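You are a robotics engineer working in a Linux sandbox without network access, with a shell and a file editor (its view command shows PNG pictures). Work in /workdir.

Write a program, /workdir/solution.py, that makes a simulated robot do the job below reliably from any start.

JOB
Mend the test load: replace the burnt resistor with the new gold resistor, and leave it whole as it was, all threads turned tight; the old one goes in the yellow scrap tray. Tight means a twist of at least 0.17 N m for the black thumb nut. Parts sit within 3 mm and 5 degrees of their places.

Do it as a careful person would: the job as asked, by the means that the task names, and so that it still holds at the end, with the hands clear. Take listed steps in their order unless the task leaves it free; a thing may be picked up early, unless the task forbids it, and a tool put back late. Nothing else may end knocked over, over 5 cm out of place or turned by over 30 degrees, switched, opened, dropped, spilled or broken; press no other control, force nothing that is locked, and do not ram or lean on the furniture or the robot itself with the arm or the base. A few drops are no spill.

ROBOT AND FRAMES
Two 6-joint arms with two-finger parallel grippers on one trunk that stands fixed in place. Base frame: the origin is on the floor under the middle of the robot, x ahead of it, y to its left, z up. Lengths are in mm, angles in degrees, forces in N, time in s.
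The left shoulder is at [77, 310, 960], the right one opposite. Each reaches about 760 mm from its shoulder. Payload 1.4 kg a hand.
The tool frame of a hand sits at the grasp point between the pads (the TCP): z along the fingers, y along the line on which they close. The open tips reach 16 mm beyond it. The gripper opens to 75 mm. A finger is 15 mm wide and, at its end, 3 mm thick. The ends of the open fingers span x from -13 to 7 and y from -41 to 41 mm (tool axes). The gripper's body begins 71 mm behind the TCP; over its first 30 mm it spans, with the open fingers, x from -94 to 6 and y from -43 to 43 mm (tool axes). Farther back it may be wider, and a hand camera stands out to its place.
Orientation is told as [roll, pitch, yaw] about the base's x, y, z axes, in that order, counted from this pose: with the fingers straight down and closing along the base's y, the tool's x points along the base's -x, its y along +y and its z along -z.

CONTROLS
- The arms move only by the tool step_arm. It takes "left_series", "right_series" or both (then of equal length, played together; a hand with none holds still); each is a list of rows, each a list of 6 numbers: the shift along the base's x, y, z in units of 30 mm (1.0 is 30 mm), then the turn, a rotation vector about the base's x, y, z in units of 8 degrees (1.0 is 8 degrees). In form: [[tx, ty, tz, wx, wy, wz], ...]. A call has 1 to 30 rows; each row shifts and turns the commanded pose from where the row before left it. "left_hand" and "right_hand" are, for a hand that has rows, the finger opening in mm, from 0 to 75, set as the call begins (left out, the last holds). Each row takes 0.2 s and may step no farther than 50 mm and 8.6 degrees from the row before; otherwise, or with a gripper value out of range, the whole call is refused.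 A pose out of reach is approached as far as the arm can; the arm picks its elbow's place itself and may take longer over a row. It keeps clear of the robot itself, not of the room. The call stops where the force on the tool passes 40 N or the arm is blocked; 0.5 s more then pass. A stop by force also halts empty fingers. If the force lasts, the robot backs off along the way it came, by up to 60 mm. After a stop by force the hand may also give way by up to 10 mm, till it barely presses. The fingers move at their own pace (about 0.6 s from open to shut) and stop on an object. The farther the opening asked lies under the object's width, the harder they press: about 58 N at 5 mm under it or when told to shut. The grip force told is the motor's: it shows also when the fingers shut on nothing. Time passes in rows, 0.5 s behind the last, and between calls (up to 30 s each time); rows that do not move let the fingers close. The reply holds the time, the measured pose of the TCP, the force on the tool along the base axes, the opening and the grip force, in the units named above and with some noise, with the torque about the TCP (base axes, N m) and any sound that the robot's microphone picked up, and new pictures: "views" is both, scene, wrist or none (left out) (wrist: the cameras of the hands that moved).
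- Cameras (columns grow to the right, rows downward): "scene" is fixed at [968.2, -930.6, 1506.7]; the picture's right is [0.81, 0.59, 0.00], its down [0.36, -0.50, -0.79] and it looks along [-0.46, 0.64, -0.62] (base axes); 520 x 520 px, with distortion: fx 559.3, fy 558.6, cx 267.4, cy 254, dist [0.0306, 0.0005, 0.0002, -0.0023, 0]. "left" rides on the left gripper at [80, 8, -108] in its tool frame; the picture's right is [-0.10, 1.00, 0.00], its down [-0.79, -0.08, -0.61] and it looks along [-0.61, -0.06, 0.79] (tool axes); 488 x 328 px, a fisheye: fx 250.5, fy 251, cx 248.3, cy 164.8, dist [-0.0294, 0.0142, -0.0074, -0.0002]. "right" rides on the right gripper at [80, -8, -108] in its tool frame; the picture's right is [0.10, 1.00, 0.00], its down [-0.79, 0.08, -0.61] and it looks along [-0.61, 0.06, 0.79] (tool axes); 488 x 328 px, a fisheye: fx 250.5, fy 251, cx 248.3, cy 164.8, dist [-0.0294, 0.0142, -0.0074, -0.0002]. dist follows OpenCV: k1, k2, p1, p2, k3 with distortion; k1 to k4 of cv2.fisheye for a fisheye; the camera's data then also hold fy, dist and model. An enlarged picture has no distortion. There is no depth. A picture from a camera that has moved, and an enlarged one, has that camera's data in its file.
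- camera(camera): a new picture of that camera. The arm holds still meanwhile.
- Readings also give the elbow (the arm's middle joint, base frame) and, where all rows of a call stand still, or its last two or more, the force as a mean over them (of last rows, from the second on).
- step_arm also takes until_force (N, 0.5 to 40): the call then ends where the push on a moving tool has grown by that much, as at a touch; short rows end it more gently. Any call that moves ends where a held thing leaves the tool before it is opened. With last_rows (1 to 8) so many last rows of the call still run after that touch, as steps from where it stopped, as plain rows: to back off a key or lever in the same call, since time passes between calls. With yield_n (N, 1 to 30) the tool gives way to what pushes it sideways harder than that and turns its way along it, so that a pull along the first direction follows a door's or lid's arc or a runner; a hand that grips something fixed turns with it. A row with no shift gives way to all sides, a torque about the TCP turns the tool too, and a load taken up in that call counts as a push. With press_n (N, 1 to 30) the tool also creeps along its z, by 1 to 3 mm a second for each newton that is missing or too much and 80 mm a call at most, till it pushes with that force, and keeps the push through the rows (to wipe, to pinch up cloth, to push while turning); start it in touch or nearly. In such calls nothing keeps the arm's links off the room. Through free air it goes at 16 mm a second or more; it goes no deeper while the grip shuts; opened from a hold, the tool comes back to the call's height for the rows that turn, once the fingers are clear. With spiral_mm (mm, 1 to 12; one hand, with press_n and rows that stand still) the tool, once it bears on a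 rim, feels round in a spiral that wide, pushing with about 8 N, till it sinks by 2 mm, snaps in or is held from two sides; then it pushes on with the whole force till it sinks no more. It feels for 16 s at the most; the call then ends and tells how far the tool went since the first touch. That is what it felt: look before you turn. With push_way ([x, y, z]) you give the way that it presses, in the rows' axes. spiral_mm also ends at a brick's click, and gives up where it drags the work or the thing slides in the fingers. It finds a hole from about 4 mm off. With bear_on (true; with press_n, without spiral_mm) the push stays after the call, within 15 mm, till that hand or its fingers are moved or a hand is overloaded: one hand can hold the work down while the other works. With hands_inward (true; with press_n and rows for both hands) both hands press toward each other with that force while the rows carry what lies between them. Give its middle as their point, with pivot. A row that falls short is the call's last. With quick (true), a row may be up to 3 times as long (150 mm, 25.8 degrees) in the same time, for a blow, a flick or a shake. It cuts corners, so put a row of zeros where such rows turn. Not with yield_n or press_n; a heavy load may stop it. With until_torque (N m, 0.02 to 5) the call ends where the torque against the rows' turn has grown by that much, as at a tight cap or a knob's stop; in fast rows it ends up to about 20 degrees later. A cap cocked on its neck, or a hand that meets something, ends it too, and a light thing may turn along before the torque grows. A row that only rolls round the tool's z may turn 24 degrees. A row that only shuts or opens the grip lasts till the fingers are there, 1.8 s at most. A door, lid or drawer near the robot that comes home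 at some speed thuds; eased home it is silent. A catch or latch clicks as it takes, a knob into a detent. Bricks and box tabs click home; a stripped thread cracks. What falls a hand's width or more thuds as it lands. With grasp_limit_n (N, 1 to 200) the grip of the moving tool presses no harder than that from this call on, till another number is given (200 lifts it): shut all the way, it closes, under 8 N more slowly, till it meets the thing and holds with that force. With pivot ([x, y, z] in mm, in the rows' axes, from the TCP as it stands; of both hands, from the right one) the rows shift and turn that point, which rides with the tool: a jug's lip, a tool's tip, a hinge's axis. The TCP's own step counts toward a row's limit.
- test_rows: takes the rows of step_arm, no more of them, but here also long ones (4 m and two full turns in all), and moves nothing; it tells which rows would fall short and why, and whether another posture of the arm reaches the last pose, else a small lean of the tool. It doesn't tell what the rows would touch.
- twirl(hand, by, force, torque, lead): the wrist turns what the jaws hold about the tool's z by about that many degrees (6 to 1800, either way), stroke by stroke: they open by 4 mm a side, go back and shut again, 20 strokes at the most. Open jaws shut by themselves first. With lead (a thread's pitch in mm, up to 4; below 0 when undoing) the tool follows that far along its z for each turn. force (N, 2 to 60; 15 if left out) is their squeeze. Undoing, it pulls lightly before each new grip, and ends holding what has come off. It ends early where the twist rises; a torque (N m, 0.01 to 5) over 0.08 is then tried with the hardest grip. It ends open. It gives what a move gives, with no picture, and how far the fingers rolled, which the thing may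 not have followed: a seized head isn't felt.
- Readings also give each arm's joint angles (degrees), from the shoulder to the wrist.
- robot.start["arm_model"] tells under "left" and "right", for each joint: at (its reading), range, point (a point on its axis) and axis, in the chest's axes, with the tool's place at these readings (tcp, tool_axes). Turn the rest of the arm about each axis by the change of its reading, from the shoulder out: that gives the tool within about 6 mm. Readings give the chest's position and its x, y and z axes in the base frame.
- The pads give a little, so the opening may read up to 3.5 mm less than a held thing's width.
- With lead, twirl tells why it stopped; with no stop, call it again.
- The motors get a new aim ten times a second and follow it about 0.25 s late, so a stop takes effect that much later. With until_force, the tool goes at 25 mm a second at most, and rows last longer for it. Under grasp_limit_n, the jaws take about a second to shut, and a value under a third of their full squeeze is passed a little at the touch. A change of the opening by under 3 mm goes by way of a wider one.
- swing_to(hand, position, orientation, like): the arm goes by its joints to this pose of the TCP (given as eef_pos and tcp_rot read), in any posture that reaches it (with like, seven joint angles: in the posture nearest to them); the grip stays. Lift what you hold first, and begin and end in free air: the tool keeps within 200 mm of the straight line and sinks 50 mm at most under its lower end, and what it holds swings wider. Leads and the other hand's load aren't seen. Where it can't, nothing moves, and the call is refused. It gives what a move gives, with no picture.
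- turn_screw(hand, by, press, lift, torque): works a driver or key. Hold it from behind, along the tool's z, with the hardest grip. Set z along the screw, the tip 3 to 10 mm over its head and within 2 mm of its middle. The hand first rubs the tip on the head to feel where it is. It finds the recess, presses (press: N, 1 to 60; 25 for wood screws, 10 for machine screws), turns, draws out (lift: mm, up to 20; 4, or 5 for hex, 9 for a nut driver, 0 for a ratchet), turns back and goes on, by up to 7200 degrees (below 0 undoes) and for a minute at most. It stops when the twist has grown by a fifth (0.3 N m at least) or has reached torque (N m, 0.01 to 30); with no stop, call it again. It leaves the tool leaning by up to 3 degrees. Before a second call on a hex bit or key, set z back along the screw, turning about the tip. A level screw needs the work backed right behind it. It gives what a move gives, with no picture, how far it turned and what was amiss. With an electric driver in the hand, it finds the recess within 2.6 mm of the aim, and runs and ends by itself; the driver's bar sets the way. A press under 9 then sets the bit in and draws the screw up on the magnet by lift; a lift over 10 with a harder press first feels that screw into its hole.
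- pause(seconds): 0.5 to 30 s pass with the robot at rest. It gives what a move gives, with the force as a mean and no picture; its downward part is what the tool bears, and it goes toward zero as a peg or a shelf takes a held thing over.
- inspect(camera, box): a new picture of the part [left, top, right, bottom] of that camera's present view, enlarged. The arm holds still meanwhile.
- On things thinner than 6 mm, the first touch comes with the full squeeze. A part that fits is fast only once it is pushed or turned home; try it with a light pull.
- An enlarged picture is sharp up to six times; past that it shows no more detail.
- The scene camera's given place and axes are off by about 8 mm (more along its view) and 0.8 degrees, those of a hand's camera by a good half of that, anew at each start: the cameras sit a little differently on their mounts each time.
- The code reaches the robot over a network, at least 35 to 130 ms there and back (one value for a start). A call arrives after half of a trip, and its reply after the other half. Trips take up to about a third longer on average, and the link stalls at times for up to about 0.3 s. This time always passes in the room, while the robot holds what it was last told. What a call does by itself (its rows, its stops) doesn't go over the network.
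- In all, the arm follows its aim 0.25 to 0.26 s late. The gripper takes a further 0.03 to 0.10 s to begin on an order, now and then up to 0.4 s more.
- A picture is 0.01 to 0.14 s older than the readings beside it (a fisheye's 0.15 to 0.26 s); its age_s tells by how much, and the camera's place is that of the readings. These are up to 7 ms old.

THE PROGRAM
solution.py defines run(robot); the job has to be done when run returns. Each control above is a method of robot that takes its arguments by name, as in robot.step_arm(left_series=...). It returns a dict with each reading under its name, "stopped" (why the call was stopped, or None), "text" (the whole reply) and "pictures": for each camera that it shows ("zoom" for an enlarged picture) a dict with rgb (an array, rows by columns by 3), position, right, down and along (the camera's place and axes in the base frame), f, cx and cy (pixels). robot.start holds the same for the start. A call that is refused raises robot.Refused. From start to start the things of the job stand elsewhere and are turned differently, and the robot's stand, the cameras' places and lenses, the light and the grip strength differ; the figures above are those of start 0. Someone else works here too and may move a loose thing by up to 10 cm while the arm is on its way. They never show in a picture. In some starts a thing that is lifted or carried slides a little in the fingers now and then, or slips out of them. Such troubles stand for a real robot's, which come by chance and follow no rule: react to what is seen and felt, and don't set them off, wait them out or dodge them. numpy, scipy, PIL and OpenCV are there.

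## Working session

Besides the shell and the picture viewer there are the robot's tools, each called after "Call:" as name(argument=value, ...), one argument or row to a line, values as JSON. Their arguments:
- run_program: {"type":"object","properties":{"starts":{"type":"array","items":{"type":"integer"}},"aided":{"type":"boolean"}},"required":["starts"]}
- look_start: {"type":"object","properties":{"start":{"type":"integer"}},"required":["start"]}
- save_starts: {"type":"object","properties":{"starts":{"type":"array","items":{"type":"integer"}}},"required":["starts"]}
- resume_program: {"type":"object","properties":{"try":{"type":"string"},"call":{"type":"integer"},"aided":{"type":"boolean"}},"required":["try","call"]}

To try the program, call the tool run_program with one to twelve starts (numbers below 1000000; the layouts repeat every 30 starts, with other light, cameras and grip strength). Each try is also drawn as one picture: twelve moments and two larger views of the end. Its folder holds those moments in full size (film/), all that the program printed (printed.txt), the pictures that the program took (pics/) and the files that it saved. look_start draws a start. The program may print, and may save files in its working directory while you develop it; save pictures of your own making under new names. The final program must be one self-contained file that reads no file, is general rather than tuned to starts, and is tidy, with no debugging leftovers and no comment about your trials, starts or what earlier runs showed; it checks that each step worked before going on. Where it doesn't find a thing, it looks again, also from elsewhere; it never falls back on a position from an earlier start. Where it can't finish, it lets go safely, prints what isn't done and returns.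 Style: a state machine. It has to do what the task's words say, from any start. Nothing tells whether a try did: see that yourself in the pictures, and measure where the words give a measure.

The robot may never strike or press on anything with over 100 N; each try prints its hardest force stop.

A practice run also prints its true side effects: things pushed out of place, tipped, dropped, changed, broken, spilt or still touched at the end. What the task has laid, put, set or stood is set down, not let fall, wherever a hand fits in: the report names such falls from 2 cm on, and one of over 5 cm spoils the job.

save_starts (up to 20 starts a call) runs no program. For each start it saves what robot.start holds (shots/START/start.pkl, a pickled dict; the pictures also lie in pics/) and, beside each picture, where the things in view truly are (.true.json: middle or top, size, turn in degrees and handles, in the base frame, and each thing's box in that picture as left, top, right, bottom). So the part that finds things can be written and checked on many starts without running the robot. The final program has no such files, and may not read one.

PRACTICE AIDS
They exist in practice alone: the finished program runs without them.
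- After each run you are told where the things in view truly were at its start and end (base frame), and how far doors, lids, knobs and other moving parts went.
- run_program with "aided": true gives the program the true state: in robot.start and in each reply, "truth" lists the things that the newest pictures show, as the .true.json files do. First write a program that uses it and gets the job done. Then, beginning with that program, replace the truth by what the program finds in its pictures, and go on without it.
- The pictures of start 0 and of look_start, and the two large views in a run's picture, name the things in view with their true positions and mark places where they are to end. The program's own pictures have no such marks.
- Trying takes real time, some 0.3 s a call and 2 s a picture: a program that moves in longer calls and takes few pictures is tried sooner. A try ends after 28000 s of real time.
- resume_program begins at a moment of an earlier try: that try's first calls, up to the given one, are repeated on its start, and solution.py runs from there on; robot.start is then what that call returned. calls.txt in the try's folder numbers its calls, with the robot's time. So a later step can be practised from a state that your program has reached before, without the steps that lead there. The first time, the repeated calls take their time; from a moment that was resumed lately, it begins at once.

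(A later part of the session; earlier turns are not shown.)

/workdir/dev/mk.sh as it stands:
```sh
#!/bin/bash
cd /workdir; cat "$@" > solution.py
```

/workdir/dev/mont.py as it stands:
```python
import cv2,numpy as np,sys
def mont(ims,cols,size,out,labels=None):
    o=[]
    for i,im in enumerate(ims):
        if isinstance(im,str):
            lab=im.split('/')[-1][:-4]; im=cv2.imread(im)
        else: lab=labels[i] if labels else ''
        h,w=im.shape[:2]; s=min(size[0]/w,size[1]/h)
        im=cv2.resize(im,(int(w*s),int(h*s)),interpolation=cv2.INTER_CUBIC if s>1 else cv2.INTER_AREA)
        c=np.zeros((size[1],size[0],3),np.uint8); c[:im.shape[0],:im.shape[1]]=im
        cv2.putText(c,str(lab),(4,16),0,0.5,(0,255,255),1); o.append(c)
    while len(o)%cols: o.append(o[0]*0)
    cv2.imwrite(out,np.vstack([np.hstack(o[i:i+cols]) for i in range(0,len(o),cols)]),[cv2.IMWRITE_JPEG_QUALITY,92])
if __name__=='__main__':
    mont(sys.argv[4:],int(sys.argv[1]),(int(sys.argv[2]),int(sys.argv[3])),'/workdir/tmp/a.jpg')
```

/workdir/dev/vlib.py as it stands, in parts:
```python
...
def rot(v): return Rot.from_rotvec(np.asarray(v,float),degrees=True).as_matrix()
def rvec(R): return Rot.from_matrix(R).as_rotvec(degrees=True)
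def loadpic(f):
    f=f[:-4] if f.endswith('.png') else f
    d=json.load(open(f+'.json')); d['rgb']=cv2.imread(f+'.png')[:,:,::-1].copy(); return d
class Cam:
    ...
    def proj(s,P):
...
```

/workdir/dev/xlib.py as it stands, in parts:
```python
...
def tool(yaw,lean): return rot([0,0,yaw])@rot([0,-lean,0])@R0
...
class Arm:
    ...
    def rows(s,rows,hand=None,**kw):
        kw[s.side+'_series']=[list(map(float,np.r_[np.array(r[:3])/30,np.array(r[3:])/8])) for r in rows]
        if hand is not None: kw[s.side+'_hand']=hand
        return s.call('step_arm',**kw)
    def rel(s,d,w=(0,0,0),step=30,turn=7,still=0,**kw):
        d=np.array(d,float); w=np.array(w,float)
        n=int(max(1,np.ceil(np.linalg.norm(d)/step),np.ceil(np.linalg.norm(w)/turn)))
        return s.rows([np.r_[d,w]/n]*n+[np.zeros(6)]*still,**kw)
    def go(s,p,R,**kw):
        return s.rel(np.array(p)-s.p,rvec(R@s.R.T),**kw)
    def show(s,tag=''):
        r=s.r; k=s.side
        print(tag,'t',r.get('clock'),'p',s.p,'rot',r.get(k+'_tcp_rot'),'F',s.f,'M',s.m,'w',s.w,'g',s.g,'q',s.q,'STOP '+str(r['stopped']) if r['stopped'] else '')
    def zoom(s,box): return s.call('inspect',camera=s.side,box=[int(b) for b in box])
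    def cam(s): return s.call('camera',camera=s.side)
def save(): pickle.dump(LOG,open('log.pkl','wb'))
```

View /workdir/tmp/a.jpg

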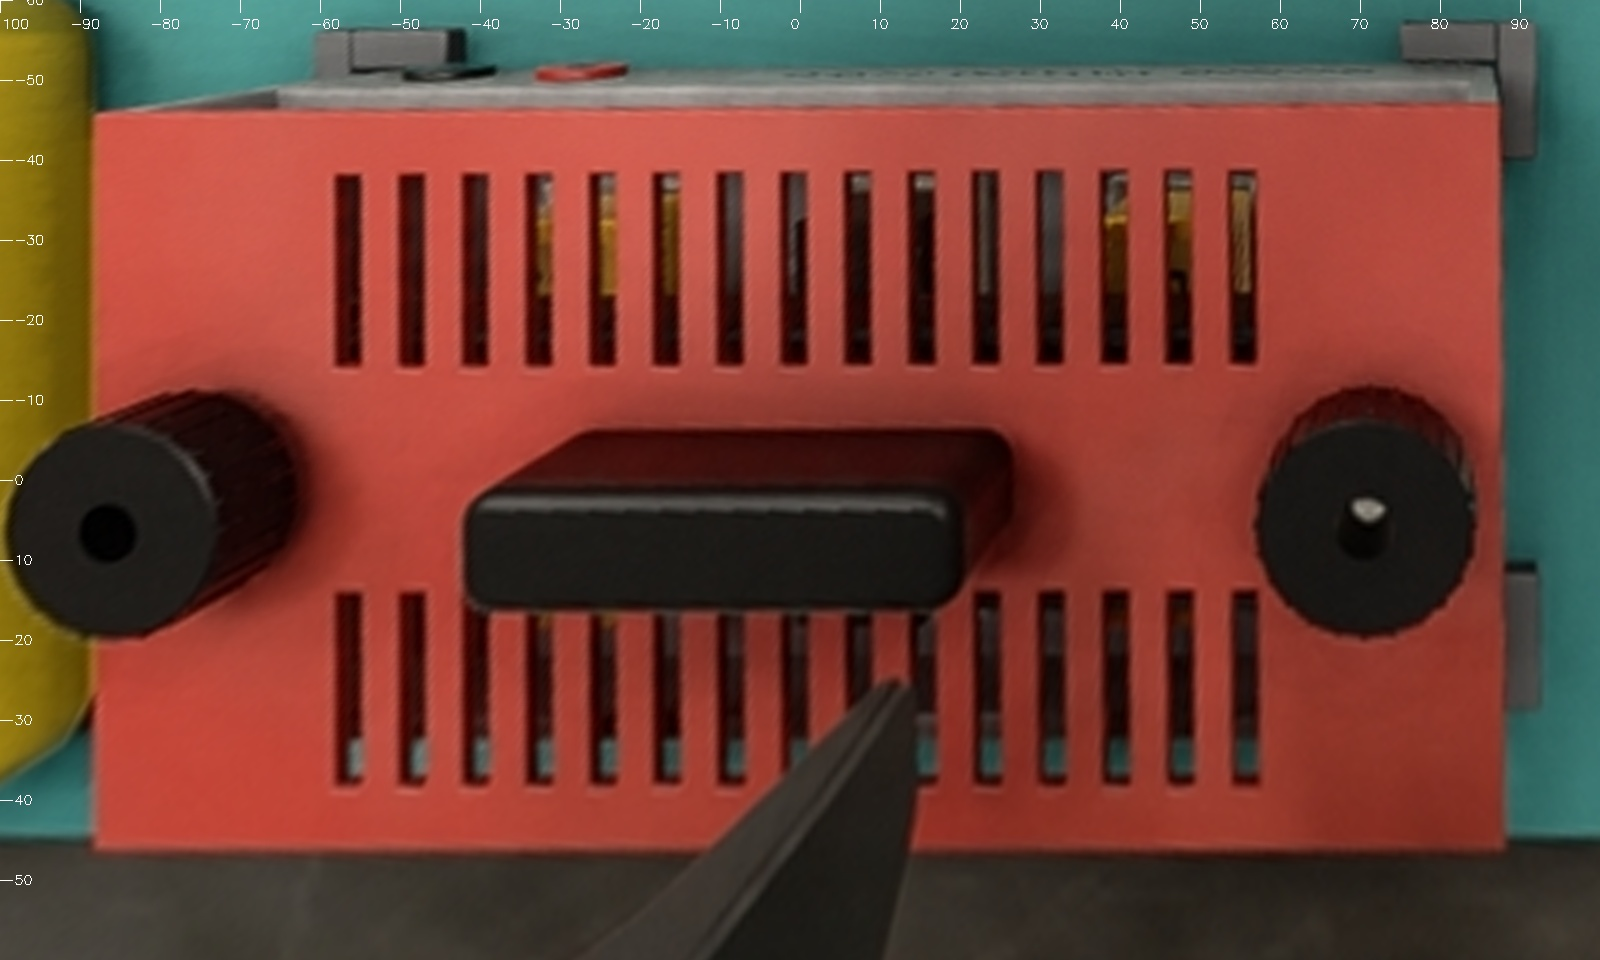

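```bash
cd /workdir; cat >> dev/vlib.py <<'E'

RED=np.array([1,-.5,-.5]); LIGHT=np.ones(3)/3; GOLD=np.array([.5,.5,-1])
def seg(a,b,out,w,step=3.,trim=1.):
    a=np.array(a,float); b=np.array(b,float); L=np.linalg.norm(b-a); d=(b-a)/L
    n=max(1,int(round((L-2*trim)/step))); t=trim+(np.arange(n)+.5)/n*(L-2*trim)
    return np.c_[a+t[:,None]*d,np.tile(np.r_[d,out,w],(n,1))]
def cover_outline(eye):
    E=[]
    for s in(-1,1):
        z=-3 if eye[0]*s>46 else 0
        E.append(seg([s*46,-88,z],[s*46,88,z],[s,0,0] if z==0 else [0,0,-1],RED))
        z=-3 if eye[1]*s>88 else 0
        E.append(seg([-46,s*88,z],[46,s*88,z],[0,s,0] if z==0 else [0,0,-1],RED,step=2))
    return np.vstack(E)
def cover_slots(eye,hw=1.6):
    E=[]
    for s in(-1,1):
        for y in range(-56,57,8):
            for t in(-1,1):
                E.append(seg([s*14,y+t*hw,0],[s*38,y+t*hw,0],[0,-t,0],[1,0,0],step=7,trim=2))
                E.append(seg([s*26+t*12,y-hw,0],[s*26+t*12,y+hw,0],[-t,0,0],[1,0,0]))
    return np.vstack(E)
def measure(cam,E,R,t,reach,minstep=6):
    P=E[:,:3]@R.T+t; uv=cam.proj(P); d=cam.proj(P+.2*E[:,3:6]@R.T)-uv; o=cam.proj(P+.2*E[:,6:9]@R.T)-uv
    n=np.c_[-d[:,1],d[:,0]]; n/=np.linalg.norm(n,axis=1)[:,None]+1e-12; n*=np.sign((n*o).sum(1))[:,None]
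    tg=np.c_[-n[:,1],n[:,0]]
    k=np.arange(-reach-1.5,reach+1.6,.5); img=cam.rgb.astype(np.float32); prof=0
    for a in(-1,0,1):
        S=(uv[:,None]+a*tg[:,None]+k[None,:,None]*n[:,None]).astype(np.float32)
        prof=prof+(cv2.remap(img,S[...,0],S[...,1],cv2.INTER_CUBIC,borderMode=cv2.BORDER_REPLICATE)*E[:,None,9:12]).sum(2)/3
    g=prof[:,:-4]-prof[:,4:]; kk=k[2:-2]
    i=np.argmax((g*np.exp(-.5*(kk/reach)**2))[:,1:-1],1)+1; r=np.arange(len(E))
    a,b,c=g[r,i-1],g[r,i],g[r,i+1]; off=kk[i]+.5*np.clip(.5*(a-c)/np.minimum(a-2*b+c,-1e-6),-1,1)
    h,w=img.shape[:2]
    ok=(b>minstep)&(b>=a)&(b>=c)&(uv>3).all(1)&(uv<[w-4,h-4]).all(1)&((P-cam.c)@cam.R[:,2]>10)
    return uv+off[:,None]*n,n,ok,b
def fit(cam,model,R,t,reaches):
    for reach in reaches:
        E=model((cam.c-t)@R); q,n,ok,b=measure(cam,E,R,t,reach)
        E,q,n=E[ok],q[ok],n[ok]; sc=max(reach/3,.4)
        for it in range(5):
            A=E[:,:3]@R.T; r=((cam.proj(A+t)-q)*n).sum(1)
            G=np.stack([((cam.proj(A+t+.01*e)-q)*n).sum(1)-r for e in np.eye(3)],1)/.01
            J=np.c_[G,np.cross(A,G)*np.pi/180]; w=1/(1+(r/sc)**2)**2
            H=J.T@(J*w[:,None])+np.diag([1e-3]*3+[1e-2]*3); x=-np.linalg.solve(H,J.T@(w*r))
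            t=t+x[:3]; R=rot(x[3:])@R
    return R,t,r,q
E
cat > dev/an2.py <<'E'
import sys; sys.path.insert(0,'dev')
from vlib import *
from mont import mont
np.set_printoptions(precision=2,suppress=True,linewidth=200)
L=pickle.load(open('runs/005_start2/log.pkl','rb'))
fs=sorted(glob.glob('runs/005_start2/pics/*zoom.png'))[:24]
reads=[L[i-1][2] for i,l in enumerate(L) if l[0]=='inspect'][:24]
C=np.array([410,0,855.]); ims=[]; out=[]
for f,rd in zip(fs,reads):
    c=Cam(loadpic(f)); R,t=np.eye(3),C+[-4,-2,2]
    R,t,r,q=fit(c,cover_outline,R,t,[25,16,10,6,3])
    R,t,r,q=fit(c,lambda e:np.vstack([cover_outline(e),cover_slots(e)]),R,t,[3,2,1.5,1.5])
    p=np.array(rd['left_eef_pos']); ptrue=C+(p-t)@R
    print(f[-12:-9],p,np.array(rd['left_tcp_rot']),'| tcp true-read',ptrue-p,'rot',rvec(R.T),'n',len(r),(abs(r)<.5).sum(),np.median(abs(r)).round(2))
    out.append((rd,ptrue,R,t))
    im=c.rgb[:,:,::-1].copy()
    for u,rr in zip(q,r): cv2.circle(im,tuple(np.round(u).astype(int)),1,(0,255,0) if abs(rr)<.5 else (255,0,255),-1)
    ims.append(im)
mont(ims,6,(330,330),'tmp/a.jpg'); pickle.dump(out,open('tmp/err2.pkl','wb'))
E
python3 dev/an2.py
```

```text
003 [383.6 137.9 996.7] [ -0.1  -0.4 -22.9] | tcp true-read [ 4.93 -0.79 -2.71] rot [-0.62  0.79  0.16] n 270 237 0.06
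006 [388.6 124.2 990.8] [ -0.2  -0.6 -19.9] | tcp true-read [ 5.34  1.16 -2.63] rot [-0.48  0.88  0.37] n 300 278 0.07
008 [409.9  71.8 930.3] [0.1 0.4 0.1] | tcp true-read [ 6.05  4.59 -4.66] rot [-0.42  0.64  0.37] n 350 337 0.08
010 [410.   71.6 899.5] [0.3 0.2 0. ] | tcp true-read [ 6.14  4.71 -4.93] rot [-0.44  0.81  0.41] n 341 315 0.09
013 [410.3  71.8 899.9] [  0.   -0.6 -39.5] | tcp true-read [ 6.07  0.27 -5.41] rot [-0.46  1.18  0.52] n 274 252 0.07
015 [408.9  73.4 899. ] [ -0.5   0.3 -80.1] | tcp true-read [ 1.91 -2.1  -7.09] rot [-0.24  1.41  0.49] n 367 337 0.08
017 [410.   70.5 901.6] [  0.4  -0.5 -40.4] | tcp true-read [ 4.64 -1.12 -5.3 ] rot [-0.46  1.23  0.  ] n 273 247 0.08
020 [409.9  72.9 897.8] [ 0.2  0.5 -0.3] | tcp true-read [ 5.54  3.13 -6.  ] rot [-0.36  0.88  0.06] n 343 329 0.11
022 [410.2  71.3 902. ] [-0.1 -0.1 40. ] | tcp true-read [ 1.94  7.32 -5.95] rot [-0.25  0.89 -0.01] n 380 375 0.07
024 [409.8  71.4 899.1] [ 0.4 -0.1 70.3] | tcp true-read [ 0.29  8.76 -4.88] rot [-0.22  0.93  0.14] n 306 288 0.07
027 [409.9  73.8 899.9] [ -0.6 -24.7   0.7] | tcp true-read [ 5.67  5.32 -3.89] rot [-0.13  0.99 -0.13] n 327 295 0.09
029 [411.   71.4 900.1] [  0.  -25.3 -40. ] | tcp true-read [ 3.66  0.12 -3.74] rot [-0.15  1.25 -0.42] n 332 309 0.08
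031 [409.8  71.7 901.4] [  0.5 -25.1 -80.3] | tcp true-read [-0.41 -4.38 -1.31] rot [ 1.62 -0.27  0.82] n 153 129 0.06
034 [410.    0.6 919.8] [ -0.1 -25.  -89.8] | tcp true-read [ 0.31 -4.23 -3.32] rot [0.01 1.21 0.04] n 354 334 0.07
036 [410.4  -0.5 921.1] [ -0.3 -10.5 -90.8] | tcp true-read [ 1.   -2.66 -5.66] rot [-0.    1.37  0.12] n 336 308 0.09
038 [408.7   0.9 897.5] [ -0.5 -24.1 -89.1] | tcp true-read [11.53 -0.1  -9.8 ] rot [ 0.08 13.84 -0.28] n 139 116 0.05
040 [412.   29.7 919.6] [  0.1 -25.1 -90.2] | tcp true-read [-0.08 -3.9  -3.32] rot [-0.13  1.17 -0.24] n 401 367 0.09
042 [438.4  -0.5 922.3] [  0.3 -25.4 -90.6] | tcp true-read [ 0.75 -2.15 -3.05] rot [-0.12  1.01 -0.04] n 349 317 0.09
045 [409.9   1.2 917.8] [ -0.5 -24.6 -44.9] | tcp true-read [ 5.22  0.81 -4.95] rot [ 0.13  0.97 -0.31] n 350 327 0.09
047 [410.9  -0.9 922.4] [  0.1 -25.4   0.1] | tcp true-read [ 6.02  5.34 -4.82] rot [ 0.33  0.82 -0.36] n 335 305 0.07
050 [408.4 -72.6 899.7] [  0.  -29.8   0. ] | tcp true-read [ 5.55  5.43 -5.75] rot [ 0.57  1.19 -0.48] n 341 301 0.08
052 [410.  -71.2 897.1] [  0.  -29.7 -44.3] | tcp true-read [ 3.94  0.1  -6.58] rot [ 0.54  0.96 -0.72] n 283 255 0.1
054 [411.5 -72.2 903.1] [  0.7 -30.4 -90.2] | tcp true-read [ 0.   -3.39 -4.33] rot [ 0.35  1.14 -0.43] n 278 259 0.07
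057 [408.9   0.2 917.4] [ -0.6 -44.3 -45.5] | tcp true-read [ 3.24 -2.52 -8.29] rot [ 1.1  -2.75 -0.7 ] n 129 95 0.16
```

```bash
cd /workdir
cat > dev/e3.py <<'E'
def tr(r,name):
    return [(t['centre'],t['yaw'],t['tilt']) for t in r.get('truth',[]) if t['name']==name]
def settle(a,P,R,n=3,**kw):
    for i in range(n):
        a.go(P,R,**kw)
        if np.linalg.norm(a.p-P)<.8: break
def run(robot):
    a=Arm(robot,'left'); b=Arm(robot,'right')
    b.go([230,-300,1030],tool(0,0))
    a.go([400,120,960],tool(-30,20)); 
    settle(a,np.array([395,120,900]),tool(-30,10))
    for w in (75,50,24,0):
        a.rows([np.zeros(6)]*2,hand=w); a.zoom([248-81,140-50,248+81,140+50])
    a.zoom([220,115,275,170])
    G=np.array([-2.,0,11]); az=-33
    def pose(p,yaw): 
        R=tool(yaw,25); return np.array(p)-R@G,R
    off=np.array([0,-3,3.])
    N=np.array([410,72,862.])+off
    settle(a,*pose(N+[0,0,25],az-50),hand=42); a.zoom([198,100,298,200])
    settle(a,*pose(N,az-50)); a.show('at nut'); a.zoom([198,100,298,200])
    for k in range(14):
        a.rows([np.zeros(6)]*2,hand=0,grasp_limit_n=30); a.show('shut')
        a.rel([0,0,.3],[0,0,100],turn=8.5,pivot=list(a.R@G)); a.show('turned')
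        a.rows([np.zeros(6)],hand=40)
        a.rel([0,0,0],[0,0,-100],turn=20,quick=True,pivot=list(a.R@G)); a.show('back')
        r=a.zoom([198,100,298,200]); print(k,tr(r,'black thumb nut'),tr(r,'red vented cover'))
    print(a.r['text'])
    save()
E
dev/mk.sh dev/xlib.py dev/e3.py
```

```text
(no output)
```

Call:
run_program(
  starts=[2],
  aided=true,
)

```text
start 2: the program ran to its end; ended at 133 s after 90 calls; force stops 0; side effects: ld cover is still touched; picture: runs/006_start2/film.png
truly, at the start (base frame, mm): black heat sink middle [410.0, 0.0, 844.0], turned -90.0 degrees; red vented cover middle [410.0, 0.0, 864.0], turned -90.0 degrees; gold resistor middle [410.0, 42.0, 826.0], turned -90.0 degrees; gold resistor middle [365.0, 167.0, 818.0], turned 99.0 degrees; gold resistor middle [410.0, -42.0, 826.0], turned -90.0 degrees; black thumb nut middle [410.0, 72.0, 863.0], turned -90.0 degrees; black thumb nut middle [410.0, -72.0, 863.0], turned -90.0 degrees; scrap tray top [410.0, -175.0, 812.0], turned -90.0 degrees; yellow scrap tray middle [410.0, -175.0, 821.0], turned -90.0 degrees; test load case middle [410.0, 0.0, 835.0], turned -90.0 degrees; teal kit board middle [400.0, 0.0, 806.0], turned -90.0 degrees; tester contact arm middle [600.0, 444.0, 834.0], turned to -40.0 degrees (shut -40.0, open 0.0); coin cell tester middle [590.0, 420.0, 811.0], turned -90.0 degrees; coin cell marked A middle [565.0, 300.0, 802.0], turned 30.0 degrees; coin cell marked B middle [553.0, 264.0, 802.0], turned 30.0 degrees; coin cell marked C middle [565.0, 228.0, 802.0], turned 30.0 degrees
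truly, at the end (base frame, mm): black heat sink middle [411.0, -1.0, 844.0], turned -90.0 degrees; red vented cover middle [411.0, -1.0, 864.0], turned -90.0 degrees; gold resistor middle [411.0, 41.0, 826.0], turned -90.0 degrees; gold resistor middle [365.0, 167.0, 818.0], turned 99.0 degrees; black thumb nut middle [411.0, 71.0, 867.0], turned -139.0 degrees; black thumb nut middle [410.0, -73.0, 863.0], turned -90.0 degrees; burnt resistor middle [411.0, -1.0, 826.0], turned -90.0 degrees; scrap tray top [410.0, -175.0, 812.0], turned -90.0 degrees; test load case middle [411.0, -1.0, 835.0], turned -90.0 degrees; teal kit board middle [400.0, 0.0, 806.0], turned -90.0 degrees; coin cell marked C middle [565.0, 228.0, 802.0], turned 30.0 degrees; coin cell marked B middle [553.0, 264.0, 802.0], turned 30.0 degrees; yellow scrap tray middle [410.0, -175.0, 821.0], turned -90.0 degrees; coin cell marked A middle [565.0, 300.0, 802.0], turned 30.0 degrees; mini USB plug middle [696.0, 74.0, 811.0], turned -178.0 degrees; dark red radio development board middle [698.0, 4.0, 808.0], turned 2.0 degrees
truly, parts that move: tester contact arm turns from -40 (shut) to 0 (open) degrees: -40 at the start, -40 to -40 on the way, -40 at the end
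.0, 0)]
shut t 110.0 p [410.3  75.8 874.2] rot [0.2, -25.0, -83.6] F [1.9 1.  4.3] M [ 0.08 -0.03 -0.01] w 24.0 g 26.4 q [ 29.3  26.7   0.   95.8  42.2  70.  -51.6] 
turned t 113.1 p [403.9  64.9 875.6] rot [0.0, -24.9, 16.0] F [-5.2  4.   4.4] M [-0.25 -0.02 -0.07] w 24.0 g 26.2 q [ 37.7  26.8   0.   95.3  42.5 109.9  51. ] 
back t 116.5 p [412.6  73.6 874.4] rot [0.7, -25.7, -83.4] F [-4.4  2.  -0.3] M [ 0.03 -0.06  0.08] w 40.1 g 0.0 q [ 29.3  26.6   0.   96.   41.   69.9 -51. ] 
11 [([411.0, 71.0, 866.0], 22.0, 0), ([410.0, -73.0, 863.0], -90.0, 0)] [([411.0, -1.0, 864.0], -90.0, 0)]
shut t 118.5 p [411.7  73.3 874.4] rot [0.2, -25.5, -83.5] F [-3.1  1.6  0.2] M [-0.07 -0.03 -0.04] w 23.1 g 28.0 q [ 29.3  26.9   0.   95.5  41.8  69.6 -51.4] 
turned t 121.5 p [407.5  65.5 875.5] rot [-0.1, -25.6, 16.2] F [-3.8  3.8  2.8] M [-0.12 -0.14 -0.03] w 22.8 g 26.8 q [ 37.5  26.9   0.   95.3  41.9 110.3  50.8] 
back t 124.7 p [413.1  73.7 874.5] rot [1.1, -25.4, -83.9] F [-1.9  1.3  1.1] M [ 0.   -0.06  0.05] w 39.9 g 0.1 q [ 29.4  26.6   0.   96.   41.   70.3 -51.3] 
12 [([411.0, 71.0, 866.0], 125.0, 0), ([410.0, -73.0, 863.0], -90.0, 0)] [([411.0, -1.0, 864.0], -90.0, 0)]
shut t 126.6 p [411.5  73.6 874.1] rot [0.4, -25.4, -83.8] F [-0.9  1.   3.1] M [0.1  0.04 0.01] w 23.2 g 25.7 q [ 29.4  26.8   0.   95.7  41.7  69.8 -51.5] 
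turned t 129.7 p [407.2  65.6 875.9] rot [-0.2, -25.5, 16.0] F [-1.7  2.6  3. ] M [-0.03  0.05 -0.05] w 22.9 g 26.7 q [ 37.5  26.8   0.   95.4  41.8 110.1  50.6] 
back t 132.7 p [411.   75.8 874.4] rot [0.3, -25.1, -83.2] F [-0.7  0.4  0.9] M [0.07 0.05 0.07] w 39.9 g 0.0 q [ 29.2  26.6   0.   95.9  41.8  70.1 -51.2] 
13 [([411.0, 71.0, 867.0], -139.0, 0), ([410.0, -73.0, 863.0], -90.0, 0)] [([411.0, -1.0, 864.0], -90.0, 0)]
clock: 132.7
left_eef_pos: [411.0, 75.8, 874.4]
left_tcp_rot: [0.3, -25.1, -83.2]
left_wrist_force: [-0.7, 0.4, 0.9]
left_moment: [0.07, 0.05, 0.07]
left_width: 39.9
left_grip_force: 0.0
left_joint angles: [29.2, 26.6, 0.0, 95.9, 41.8, 70.1, -51.2]
left_elbow: [181.1, 232.7, 1195.5]
right_eef_pos: [231.1, -299.9, 1029.0]
right_tcp_rot: [0.0, 0.0, -0.1]
right_wrist_force: [-0.9, 0.6, -0.2]
right_moment: [0.0, -0.02, -0.02]
right_width: 75.3
right_grip_force: 0.0
right_joint angles: [0.0, -11.3, 0.0, 103.6, 87.8, 90.0, 0.2]
right_elbow: [28.6, -301.3, 1220.4]
left joints allow a turn about the tool's z of: [60.0, -180.0]
chest position: [-0.0, 0.1, 960.0]
chest axes: [[1.0, 0.0, 0.0], [0.0, 1.0, 0.0], [0.0, 0.0, 1.0]]
```

```bash
cd /workdir; d=$(ls -d runs/* | tail -1); grep -E '^[0-9]+ \[' $d/printed.txt; head -8 $d/printed.txt; python3 dev/mont.py 7 290 290 $(ls $d/pics/*.png | grep -v 000_)
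```

```text
0 [([410.0, 72.0, 863.0], 8.0, 0), ([410.0, -72.0, 863.0], -90.0, 0)] [([410.0, 0.0, 864.0], -90.0, 0)]
1 [([410.0, 72.0, 863.0], 110.0, 0), ([410.0, -72.0, 863.0], -90.0, 0)] [([410.0, 0.0, 864.0], -90.0, 0)]
2 [([411.0, 72.0, 864.0], -146.0, 0), ([410.0, -72.0, 863.0], -90.0, 0)] [([410.0, 0.0, 864.0], -90.0, 0)]
3 [([411.0, 72.0, 864.0], -50.0, 0), ([410.0, -72.0, 863.0], -90.0, 0)] [([410.0, 0.0, 864.0], -90.0, 0)]
4 [([411.0, 72.0, 864.0], 47.0, 0), ([410.0, -72.0, 863.0], -90.0, 0)] [([410.0, 0.0, 864.0], -90.0, 0)]
5 [([411.0, 72.0, 864.0], 145.0, 0), ([410.0, -72.0, 863.0], -90.0, 0)] [([410.0, 0.0, 864.0], -90.0, 0)]
6 [([411.0, 72.0, 865.0], -114.0, 0), ([410.0, -72.0, 863.0], -90.0, 0)] [([410.0, 0.0, 864.0], -90.0, 0)]
7 [([411.0, 72.0, 865.0], -8.0, 0), ([410.0, -72.0, 863.0], -90.0, 0)] [([410.0, 0.0, 864.0], -90.0, 0)]
8 [([411.0, 72.0, 865.0], 85.0, 0), ([410.0, -72.0, 863.0], -90.0, 0)] [([410.0, 0.0, 864.0], -90.0, 0)]
9 [([411.0, 71.0, 865.0], -178.0, 0), ([410.0, -73.0, 863.0], -90.0, 0)] [([411.0, -1.0, 864.0], -90.0, 0)]
10 [([411.0, 71.0, 866.0], -80.0, 0), ([410.0, -73.0, 863.0], -90.0, 0)] [([411.0, -1.0, 864.0], -90.0, 0)]
11 [([411.0, 71.0, 866.0], 22.0, 0), ([410.0, -73.0, 863.0], -90.0, 0)] [([411.0, -1.0, 864.0], -90.0, 0)]
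12 [([411.0, 71.0, 866.0], 125.0, 0), ([410.0, -73.0, 863.0], -90.0, 0)] [([411.0, -1.0, 864.0], -90.0, 0)]
13 [([411.0, 71.0, 867.0], -139.0, 0), ([410.0, -73.0, 863.0], -90.0, 0)] [([411.0, -1.0, 864.0], -90.0, 0)]
at nut t 17.7 p [408.4  76.3 874. ] rot [-0.3, -24.8, -82.9] F [-6.   2.5  4. ] M [ 0.03 -0.13  0.03] w 41.2 g 0.0 q [ 29.3  26.6   0.   96.   42.3  70.1 -51. ] 
shut t 19.6 p [409.6  74.1 874.2] rot [0.3, -25.1, -83.4] F [-4.9  2.   1.1] M [-0.06 -0.17 -0.03] w 23.9 g 26.7 q [ 29.5  26.6   0.   96.   41.8  70.2 -51. ] 
turned t 22.6 p [404.8  65.8 875.3] rot [0.0, -25.4, 16.4] F [-4.6  3.8  3.8] M [-0.14  0.   -0.05] w 23.9 g 27.3 q [ 37.7  26.7   0.   95.5  42.2 110.3  51.4] 
back t 25.6 p [409.8  75.5 874.3] rot [0.3, -24.9, -82.8] F [-5.3  2.6  1.9] M [ 0.08 -0.05  0.05] w 39.9 g 0.1 q [ 29.4  26.5   0.   96.2  41.7  70.4 -50.6] 
0 [([410.0, 72.0, 863.0], 8.0, 0), ([410.0, -72.0, 863.0], -90.0, 0)] [([410.0, 0.0, 864.0], -90.0, 0)]
shut t 27.4 p [410.   74.7 874.3] rot [0.3, -25.2, -83.0] F [1.8 0.  5.3] M [ 0.1   0.01 -0.02] w 24.2 g 26.7 q [ 29.4  26.5   0.   96.2  41.5  70.2 -50.7] 
turned t 30.4 p [405.2  65.8 875.5] rot [0.0, -25.1, 16.2] F [-3.4  3.3  4.9] M [-0.02  0.02 -0.07] w 24.1 g 26.0 q [ 37.6  26.8   0.   95.4  42.3 110.   51. ] 
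back t 33.4 p [412.9  73.  874. ] rot [0.8, -25.6, -83.3] F [-4.5  1.8 -0.1] M [ 0.04 -0.07  0.05] w 40.4 g 0.0 q [ 29.4  26.7   0.   96.   40.9  70.1 -50.8] 
```

View /workdir/tmp/a.jpg

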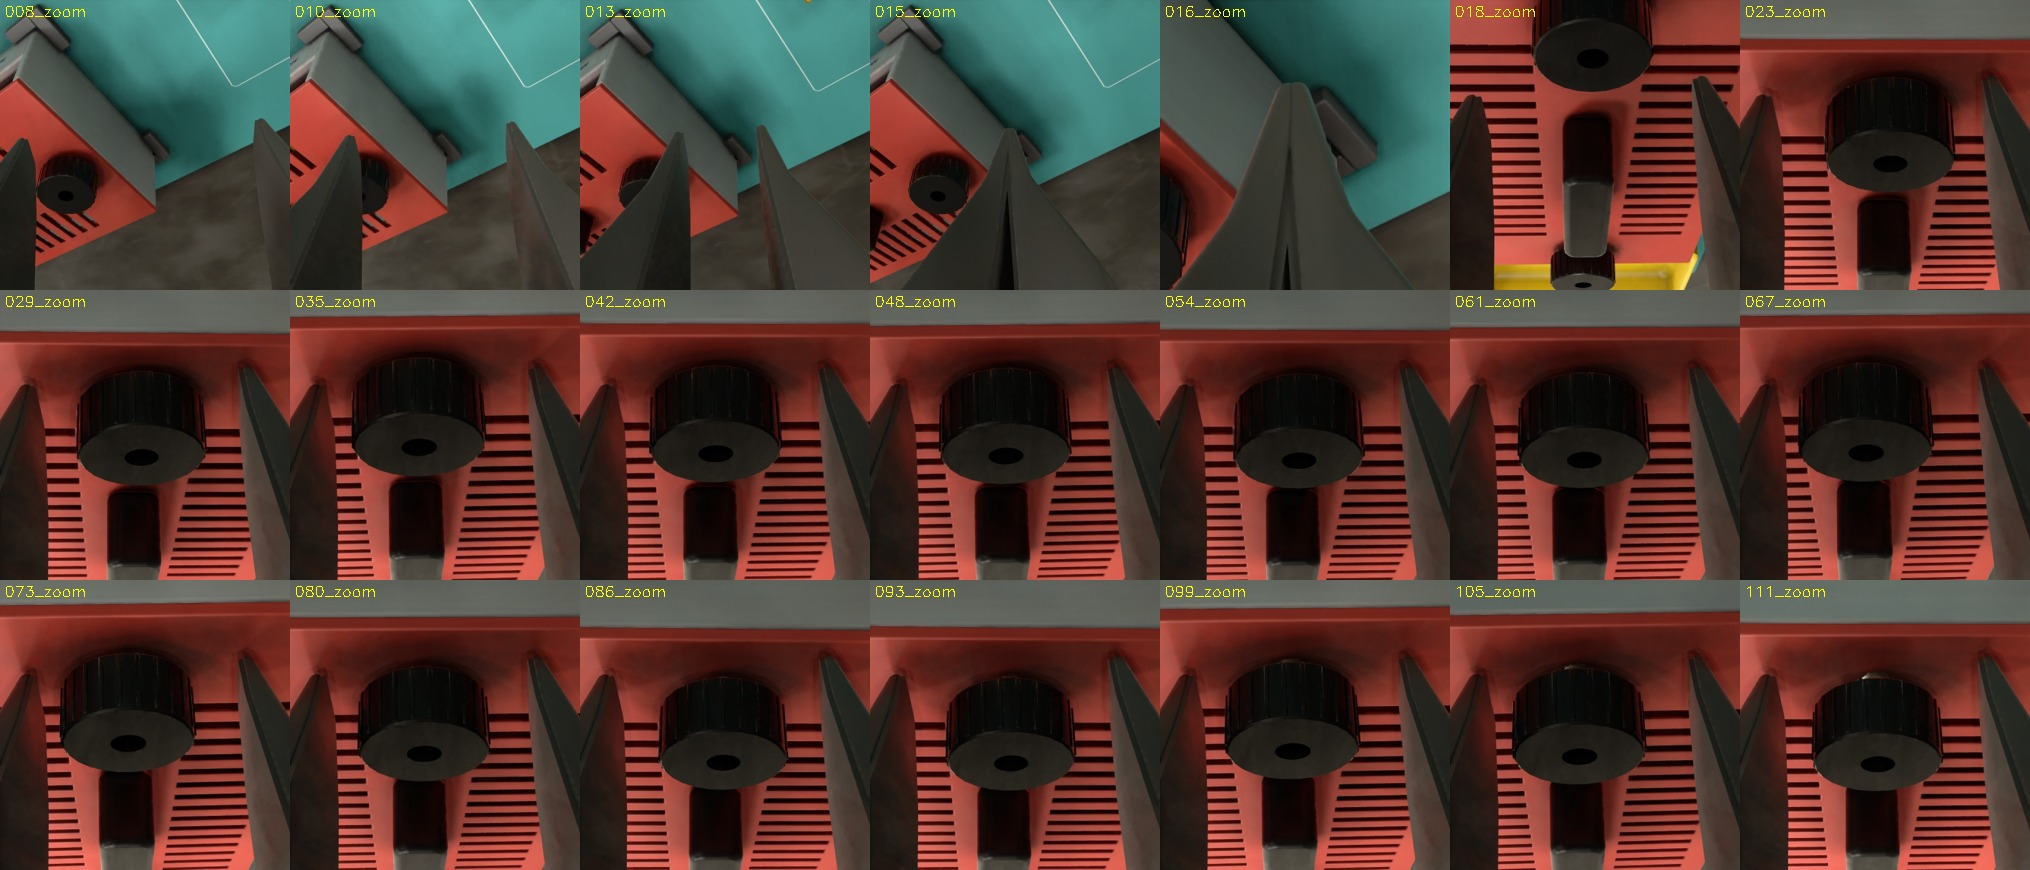

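```bash
cd /workdir
cat > dev/e4.py <<'E'
def tr(r,name):
    return [(t['centre'],t['yaw'],t['tilt']) for t in r.get('truth',[]) if t['name']==name]
def run(robot):
    a=Arm(robot,'left')
    G=np.array([-2.,0,11]); az=-33
    a.rel([0,0,4],[0,0,-40],pivot=list(a.R@G)); a.show('up')
    def turn(by,dz,hand,wait,**kw):
        n=int(np.ceil(abs(by)/24))
        a.rows([np.zeros(6)]*wait+[[0,0,dz/n,0,0,by/n]]*n,hand=hand,quick=True,pivot=list(a.R@G),**kw)
    for k in range(10):
        turn(180,.5,0,5,grasp_limit_n=20); a.show('turned')
        turn(-180,0,38,2); a.show('back')
        r=a.zoom([198,100,298,200]); print(k,tr(r,'black thumb nut'),tr(r,'red vented cover'))
    a.rows([np.zeros(6)]*2,hand=0)
    a.rel([0,0,10]); a.show('lift');r=a.zoom([198,100,298,200]); print(k,tr(r,'black thumb nut'),tr(r,'red vented cover'))
    a.rel([0,0,10]); a.show('lift');r=a.zoom([218,90,278,170]); print(k,tr(r,'black thumb nut'),tr(r,'red vented cover'))
    save()
E
dev/mk.sh dev/xlib.py dev/e4.py; sed -n 18,26p runs/006_start2/calls.txt
```

```text
18 16.9 s step_arm
19 17.7 s step_arm
20 17.8 s inspect
21 19.6 s step_arm
22 22.6 s step_arm
23 24.0 s step_arm
24 25.6 s step_arm
25 25.8 s inspect
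26 27.4 s step_arm
```

Call:
resume_program(
  try="006_start2",
  call=90,
  aided=true,
)

```text
start 2: the program ran to its end; ended at 216 s after 36 calls; force stops 0; side effects: ld nut is still touched; picture: runs/007_start2/film.png
truly, at the start (base frame, mm): black heat sink middle [410.0, 0.0, 844.0], turned -90.0 degrees; red vented cover middle [410.0, 0.0, 864.0], turned -90.0 degrees; gold resistor middle [410.0, 42.0, 826.0], turned -90.0 degrees; gold resistor middle [365.0, 167.0, 818.0], turned 99.0 degrees; gold resistor middle [410.0, -42.0, 826.0], turned -90.0 degrees; black thumb nut middle [410.0, 72.0, 863.0], turned -90.0 degrees; black thumb nut middle [410.0, -72.0, 863.0], turned -90.0 degrees; scrap tray top [410.0, -175.0, 812.0], turned -90.0 degrees; yellow scrap tray middle [410.0, -175.0, 821.0], turned -90.0 degrees; test load case middle [410.0, 0.0, 835.0], turned -90.0 degrees; teal kit board middle [400.0, 0.0, 806.0], turned -90.0 degrees; tester contact arm middle [600.0, 444.0, 834.0], turned to -40.0 degrees (shut -40.0, open 0.0); coin cell tester middle [590.0, 420.0, 811.0], turned -90.0 degrees; coin cell marked A middle [565.0, 300.0, 802.0], turned 30.0 degrees; coin cell marked B middle [553.0, 264.0, 802.0], turned 30.0 degrees; coin cell marked C middle [565.0, 228.0, 802.0], turned 30.0 degrees
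truly, at the end (base frame, mm): black heat sink middle [411.0, -1.0, 844.0], turned -90.0 degrees; red vented cover middle [411.0, -1.0, 864.0], turned -90.0 degrees; gold resistor middle [411.0, 41.0, 826.0], turned -90.0 degrees; gold resistor middle [366.0, 167.0, 818.0], turned 99.0 degrees; black thumb nut middle [413.0, 70.0, 887.0], turned -146.0 degrees; black thumb nut middle [411.0, -73.0, 863.0], turned -90.0 degrees; burnt resistor middle [411.0, -1.0, 826.0], turned -90.0 degrees; scrap tray top [410.0, -175.0, 812.0], turned -90.0 degrees; test load case middle [411.0, -1.0, 835.0], turned -90.0 degrees; teal kit board middle [400.0, 0.0, 806.0], turned -90.0 degrees; coin cell marked C middle [565.0, 228.0, 802.0], turned 30.0 degrees; coin cell marked B middle [553.0, 264.0, 802.0], turned 30.0 degrees; yellow scrap tray middle [410.0, -175.0, 821.0], turned -90.0 degrees; coin cell marked A middle [565.0, 300.0, 802.0], turned 30.0 degrees; mini USB plug middle [696.0, 74.0, 811.0], turned -178.0 degrees; dark red radio development board middle [698.0, 4.0, 808.0], turned 2.0 degrees
truly, parts that move: tester contact arm turns from -40 (shut) to 0 (open) degrees: -40 at the start, -40 to -40 on the way, -40 at the end
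  881.8] rot [0.3, -25.2, -123.6] F [-5.4  0.9 -0.7] M [ 0.06 -0.05  0.02] w 37.8 g 0.0 q [ 28.3  36.9   0.   77.3  67.9  64.9 -95.7] 
5 [([411.0, 71.0, 869.0], -147.0, 0), ([411.0, -73.0, 863.0], -90.0, 0)] [([411.0, -1.0, 864.0], -90.0, 0)]
turned t 185.7 p [409.5  62.8 883.9] rot [0.4, -25.1, 55.6] F [-4.2  4.1  1.3] M [-0.03 -0.01 -0.05] w 22.6 g 16.1 q [ 38.3  37.1   0.   76.7  68.5 115.   94.5] 
back t 188.9 p [417.2  73.6 883.8] rot [0.4, -25.3, -123.8] F [-5.3  1.5 -0.7] M [ 0.02 -0.04  0.01] w 37.7 g 0.0 q [ 28.1  36.9   0.   77.   68.4  64.8 -96.1] 
6 [([411.0, 71.0, 869.0], 33.0, 0), ([411.0, -73.0, 863.0], -90.0, 0)] [([411.0, -1.0, 864.0], -90.0, 0)]
turned t 193.3 p [409.5  62.4 885.2] rot [0.2, -25.2, 55.8] F [-4.3  3.4  1.4] M [-0.01  0.01 -0.02] w 22.7 g 16.6 q [ 38.4  36.9   0.   76.6  68.7 115.1  94.8] 
back t 196.5 p [416.7  72.9 883.7] rot [0.4, -25.0, -123.6] F [-5.1  2.1 -0.2] M [-0.02 -0.01  0.08] w 37.8 g 0.0 q [ 28.4  36.7   0.   77.3  68.   65.1 -95.6] 
7 [([411.0, 71.0, 869.0], -147.0, 0), ([411.0, -73.0, 863.0], -90.0, 0)] [([411.0, -1.0, 864.0], -90.0, 0)]
turned t 200.8 p [409.7  62.6 884.9] rot [0.3, -25.1, 55.7] F [-4.4  3.8 -0.2] M [-0.04  0.   -0.03] w 22.4 g 16.3 q [ 38.3  37.    0.   76.5  68.7 115.1  94.7] 
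back t 204.1 p [417.7  72.8 885.1] rot [0.3, -25.1, -123.8] F [-5.3  1.2 -0.6] M [ 0.04 -0.03  0.07] w 37.7 g 0.0 q [ 28.3  37.    0.   76.4  68.8  65.  -95.9] 
8 [([411.0, 71.0, 869.0], 33.0, 0), ([411.0, -73.0, 863.0], -90.0, 0)] [([411.0, -1.0, 864.0], -90.0, 0)]
turned t 208.4 p [409.4  62.5 886.6] rot [0.1, -25.4, 56.0] F [-2.7  4.1  1.1] M [ 0.01 -0.04 -0.05] w 22.5 g 16.4 q [ 38.5  36.9   0.   76.4  69.  115.3  95. ] 
back t 211.7 p [417.5  72.9 885.9] rot [0.3, -25.1, -123.7] F [-5.8  2.1  0.6] M [0.01 0.   0.05] w 37.9 g 0.0 q [ 28.3  37.    0.   76.3  68.9  65.  -95.8] 
9 [([411.0, 71.0, 869.0], -146.0, 0), ([411.0, -73.0, 863.0], -90.0, 0)] [([411.0, -1.0, 864.0], -90.0, 0)]
lift t 214.6 p [417.   73.6 893. ] rot [0.0, -25.1, -123.6] F [ 0.7 -0.4 -1.7] M [ 0.01 -0.05  0.04] w 22.4 g 16.6 q [ 28.2  36.8   0.   75.   70.8  65.  -95.9] 
9 [([413.0, 70.0, 877.0], -146.0, 0), ([411.0, -73.0, 863.0], -90.0, 0)] [([411.0, -1.0, 864.0], -90.0, 0)]
lift t 215.5 p [416.7  73.4 902.9] rot [0.0, -25.1, -123.6] F [-1.1  0.5 -2.3] M [ 0.01 -0.05 -0.01] w 22.4 g 16.2 q [ 28.3  36.4   0.   73.3  72.8  65.  -95.9] 
9 [([413.0, 70.0, 887.0], -146.0, 0), ([411.0, -73.0, 863.0], -90.0, 0)] [([411.0, -1.0, 864.0], -90.0, 0)]
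```

```bash
cd /workdir; d=$(ls -d runs/* | tail -1); grep -E '^[0-9]+ \[' $d/printed.txt; python3 dev/mont.py 6 290 290 $(ls $d/pics/*.png | grep -v 000_ | tail -12)
```

```text
0 [([411.0, 71.0, 867.0], 37.0, 0), ([410.0, -73.0, 863.0], -90.0, 0)] [([411.0, -1.0, 864.0], -90.0, 0)]
1 [([411.0, 71.0, 868.0], -146.0, 0), ([411.0, -73.0, 863.0], -90.0, 0)] [([411.0, -1.0, 864.0], -90.0, 0)]
2 [([411.0, 71.0, 868.0], 34.0, 0), ([411.0, -73.0, 863.0], -90.0, 0)] [([411.0, -1.0, 864.0], -90.0, 0)]
3 [([411.0, 71.0, 869.0], -146.0, 0), ([411.0, -73.0, 863.0], -90.0, 0)] [([411.0, -1.0, 864.0], -90.0, 0)]
4 [([411.0, 71.0, 869.0], 34.0, 0), ([411.0, -73.0, 863.0], -90.0, 0)] [([411.0, -1.0, 864.0], -90.0, 0)]
5 [([411.0, 71.0, 869.0], -147.0, 0), ([411.0, -73.0, 863.0], -90.0, 0)] [([411.0, -1.0, 864.0], -90.0, 0)]
6 [([411.0, 71.0, 869.0], 33.0, 0), ([411.0, -73.0, 863.0], -90.0, 0)] [([411.0, -1.0, 864.0], -90.0, 0)]
7 [([411.0, 71.0, 869.0], -147.0, 0), ([411.0, -73.0, 863.0], -90.0, 0)] [([411.0, -1.0, 864.0], -90.0, 0)]
8 [([411.0, 71.0, 869.0], 33.0, 0), ([411.0, -73.0, 863.0], -90.0, 0)] [([411.0, -1.0, 864.0], -90.0, 0)]
9 [([411.0, 71.0, 869.0], -146.0, 0), ([411.0, -73.0, 863.0], -90.0, 0)] [([411.0, -1.0, 864.0], -90.0, 0)]
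9 [([413.0, 70.0, 877.0], -146.0, 0), ([411.0, -73.0, 863.0], -90.0, 0)] [([411.0, -1.0, 864.0], -90.0, 0)]
9 [([413.0, 70.0, 887.0], -146.0, 0), ([411.0, -73.0, 863.0], -90.0, 0)] [([411.0, -1.0, 864.0], -90.0, 0)]
```

View /workdir/tmp/a.jpg

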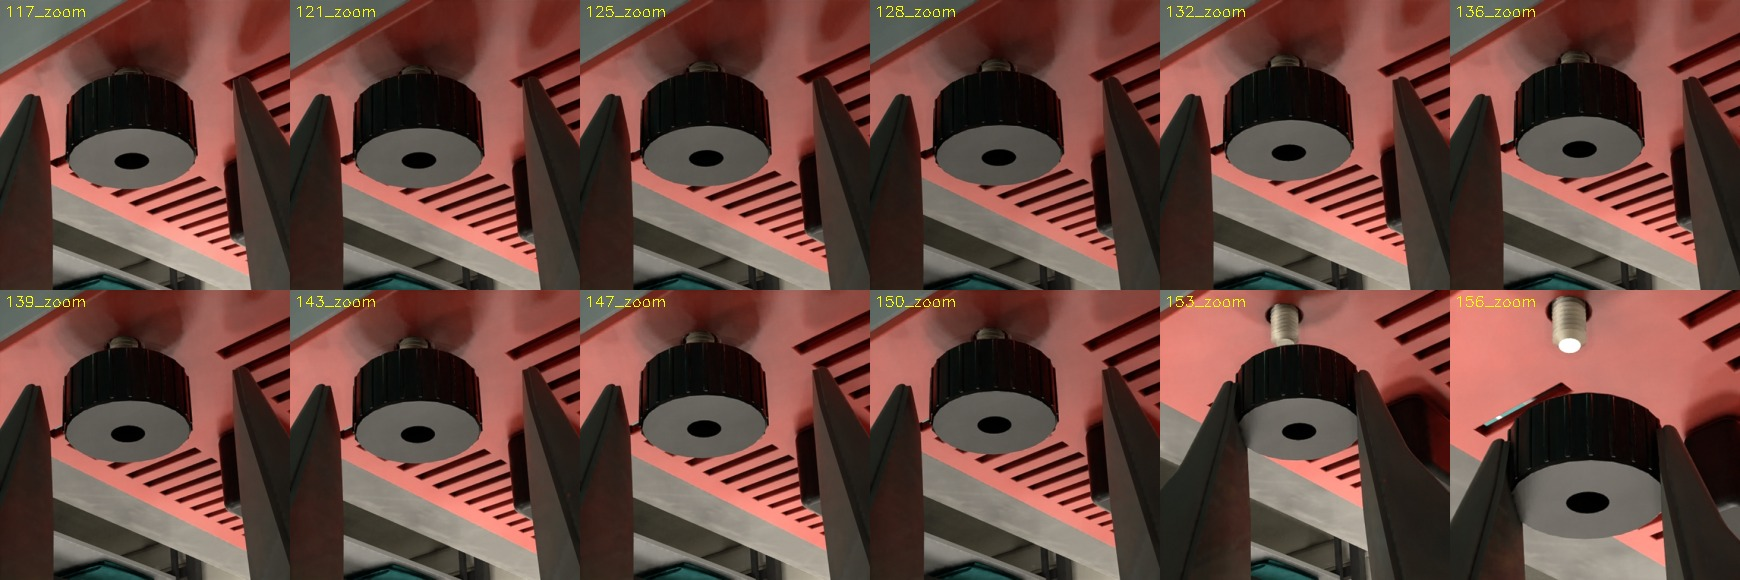

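```bash
cd /workdir
cat > dev/e5.py <<'E'
def tr(r,name):
    return [(t['centre'],t['yaw'],t['tilt']) for t in r.get('truth',[]) if t['name']==name]
def run(robot):
    a=Arm(robot,'left')
    G=np.array([-2.,0,11]); az=-33
    def look(k):
        r=a.zoom([198,100,298,200]); print('N',k,tr(r,'black thumb nut')[:1],tr(r,'red vented cover'))
    def turn(by,dz,hand,wait,**kw):
        n=int(np.ceil(abs(by)/24))
        a.rows([np.zeros(6)]*wait+[[0,0,dz/n,0,0,by/n]]*n,hand=hand,quick=True,pivot=list(a.R@G),**kw)
    a.rel([0,0,0],[0,0,180],pivot=list(a.R@G)); look('turned')
    a.rel([-1,0,-12],step=4); look('down'); a.show()
    n=np.array(tr(a.r,'black thumb nut')[0][0]) if 'truth' in a.r else None
    r=a.zoom([218,90,278,170]); n=np.array(tr(r,'black thumb nut')[0][0])
    a.rel([411-n[0],71-n[1],0]); look('side')
    a.rel([0,0,-(n[2]-869)-2],step=2); look('down'); a.show()
    for k in range(12):
        turn(-180,-.5,0,5 if k else 0,grasp_limit_n=8); a.show('turned')
        turn(180,-.5 if k<5 else 0,38,2)
        if k in(0,1,2,5,9,10,11): look(k)
    a.rel([0,0,0],[0,0,-60],pivot=list(a.R@G))
    for g in (6,8,10,13,16,20,28,40,200):
        a.rows([np.zeros(6)]*2,hand=0,grasp_limit_n=g); a.show(f'G{g} shut')
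        for i in range(3):
            a.rel([0,0,0],[0,0,-16],turn=4,pivot=list(a.R@G),still=0); print('G',g,a.g,a.m,a.r['left_tcp_rot'],a.w,a.r.get('sound'),[l for l in a.r['text'].split('\n') if 'sound' in l or 'heard' in l])
        turn(48,0,38,3); look(f'g{g}')
    print(a.r['text'])
    save()
E
dev/mk.sh dev/xlib.py dev/e5.py; tail -2 runs/007_start2/calls.txt
```

```text
125 215.5 s step_arm
126 215.7 s inspect
```

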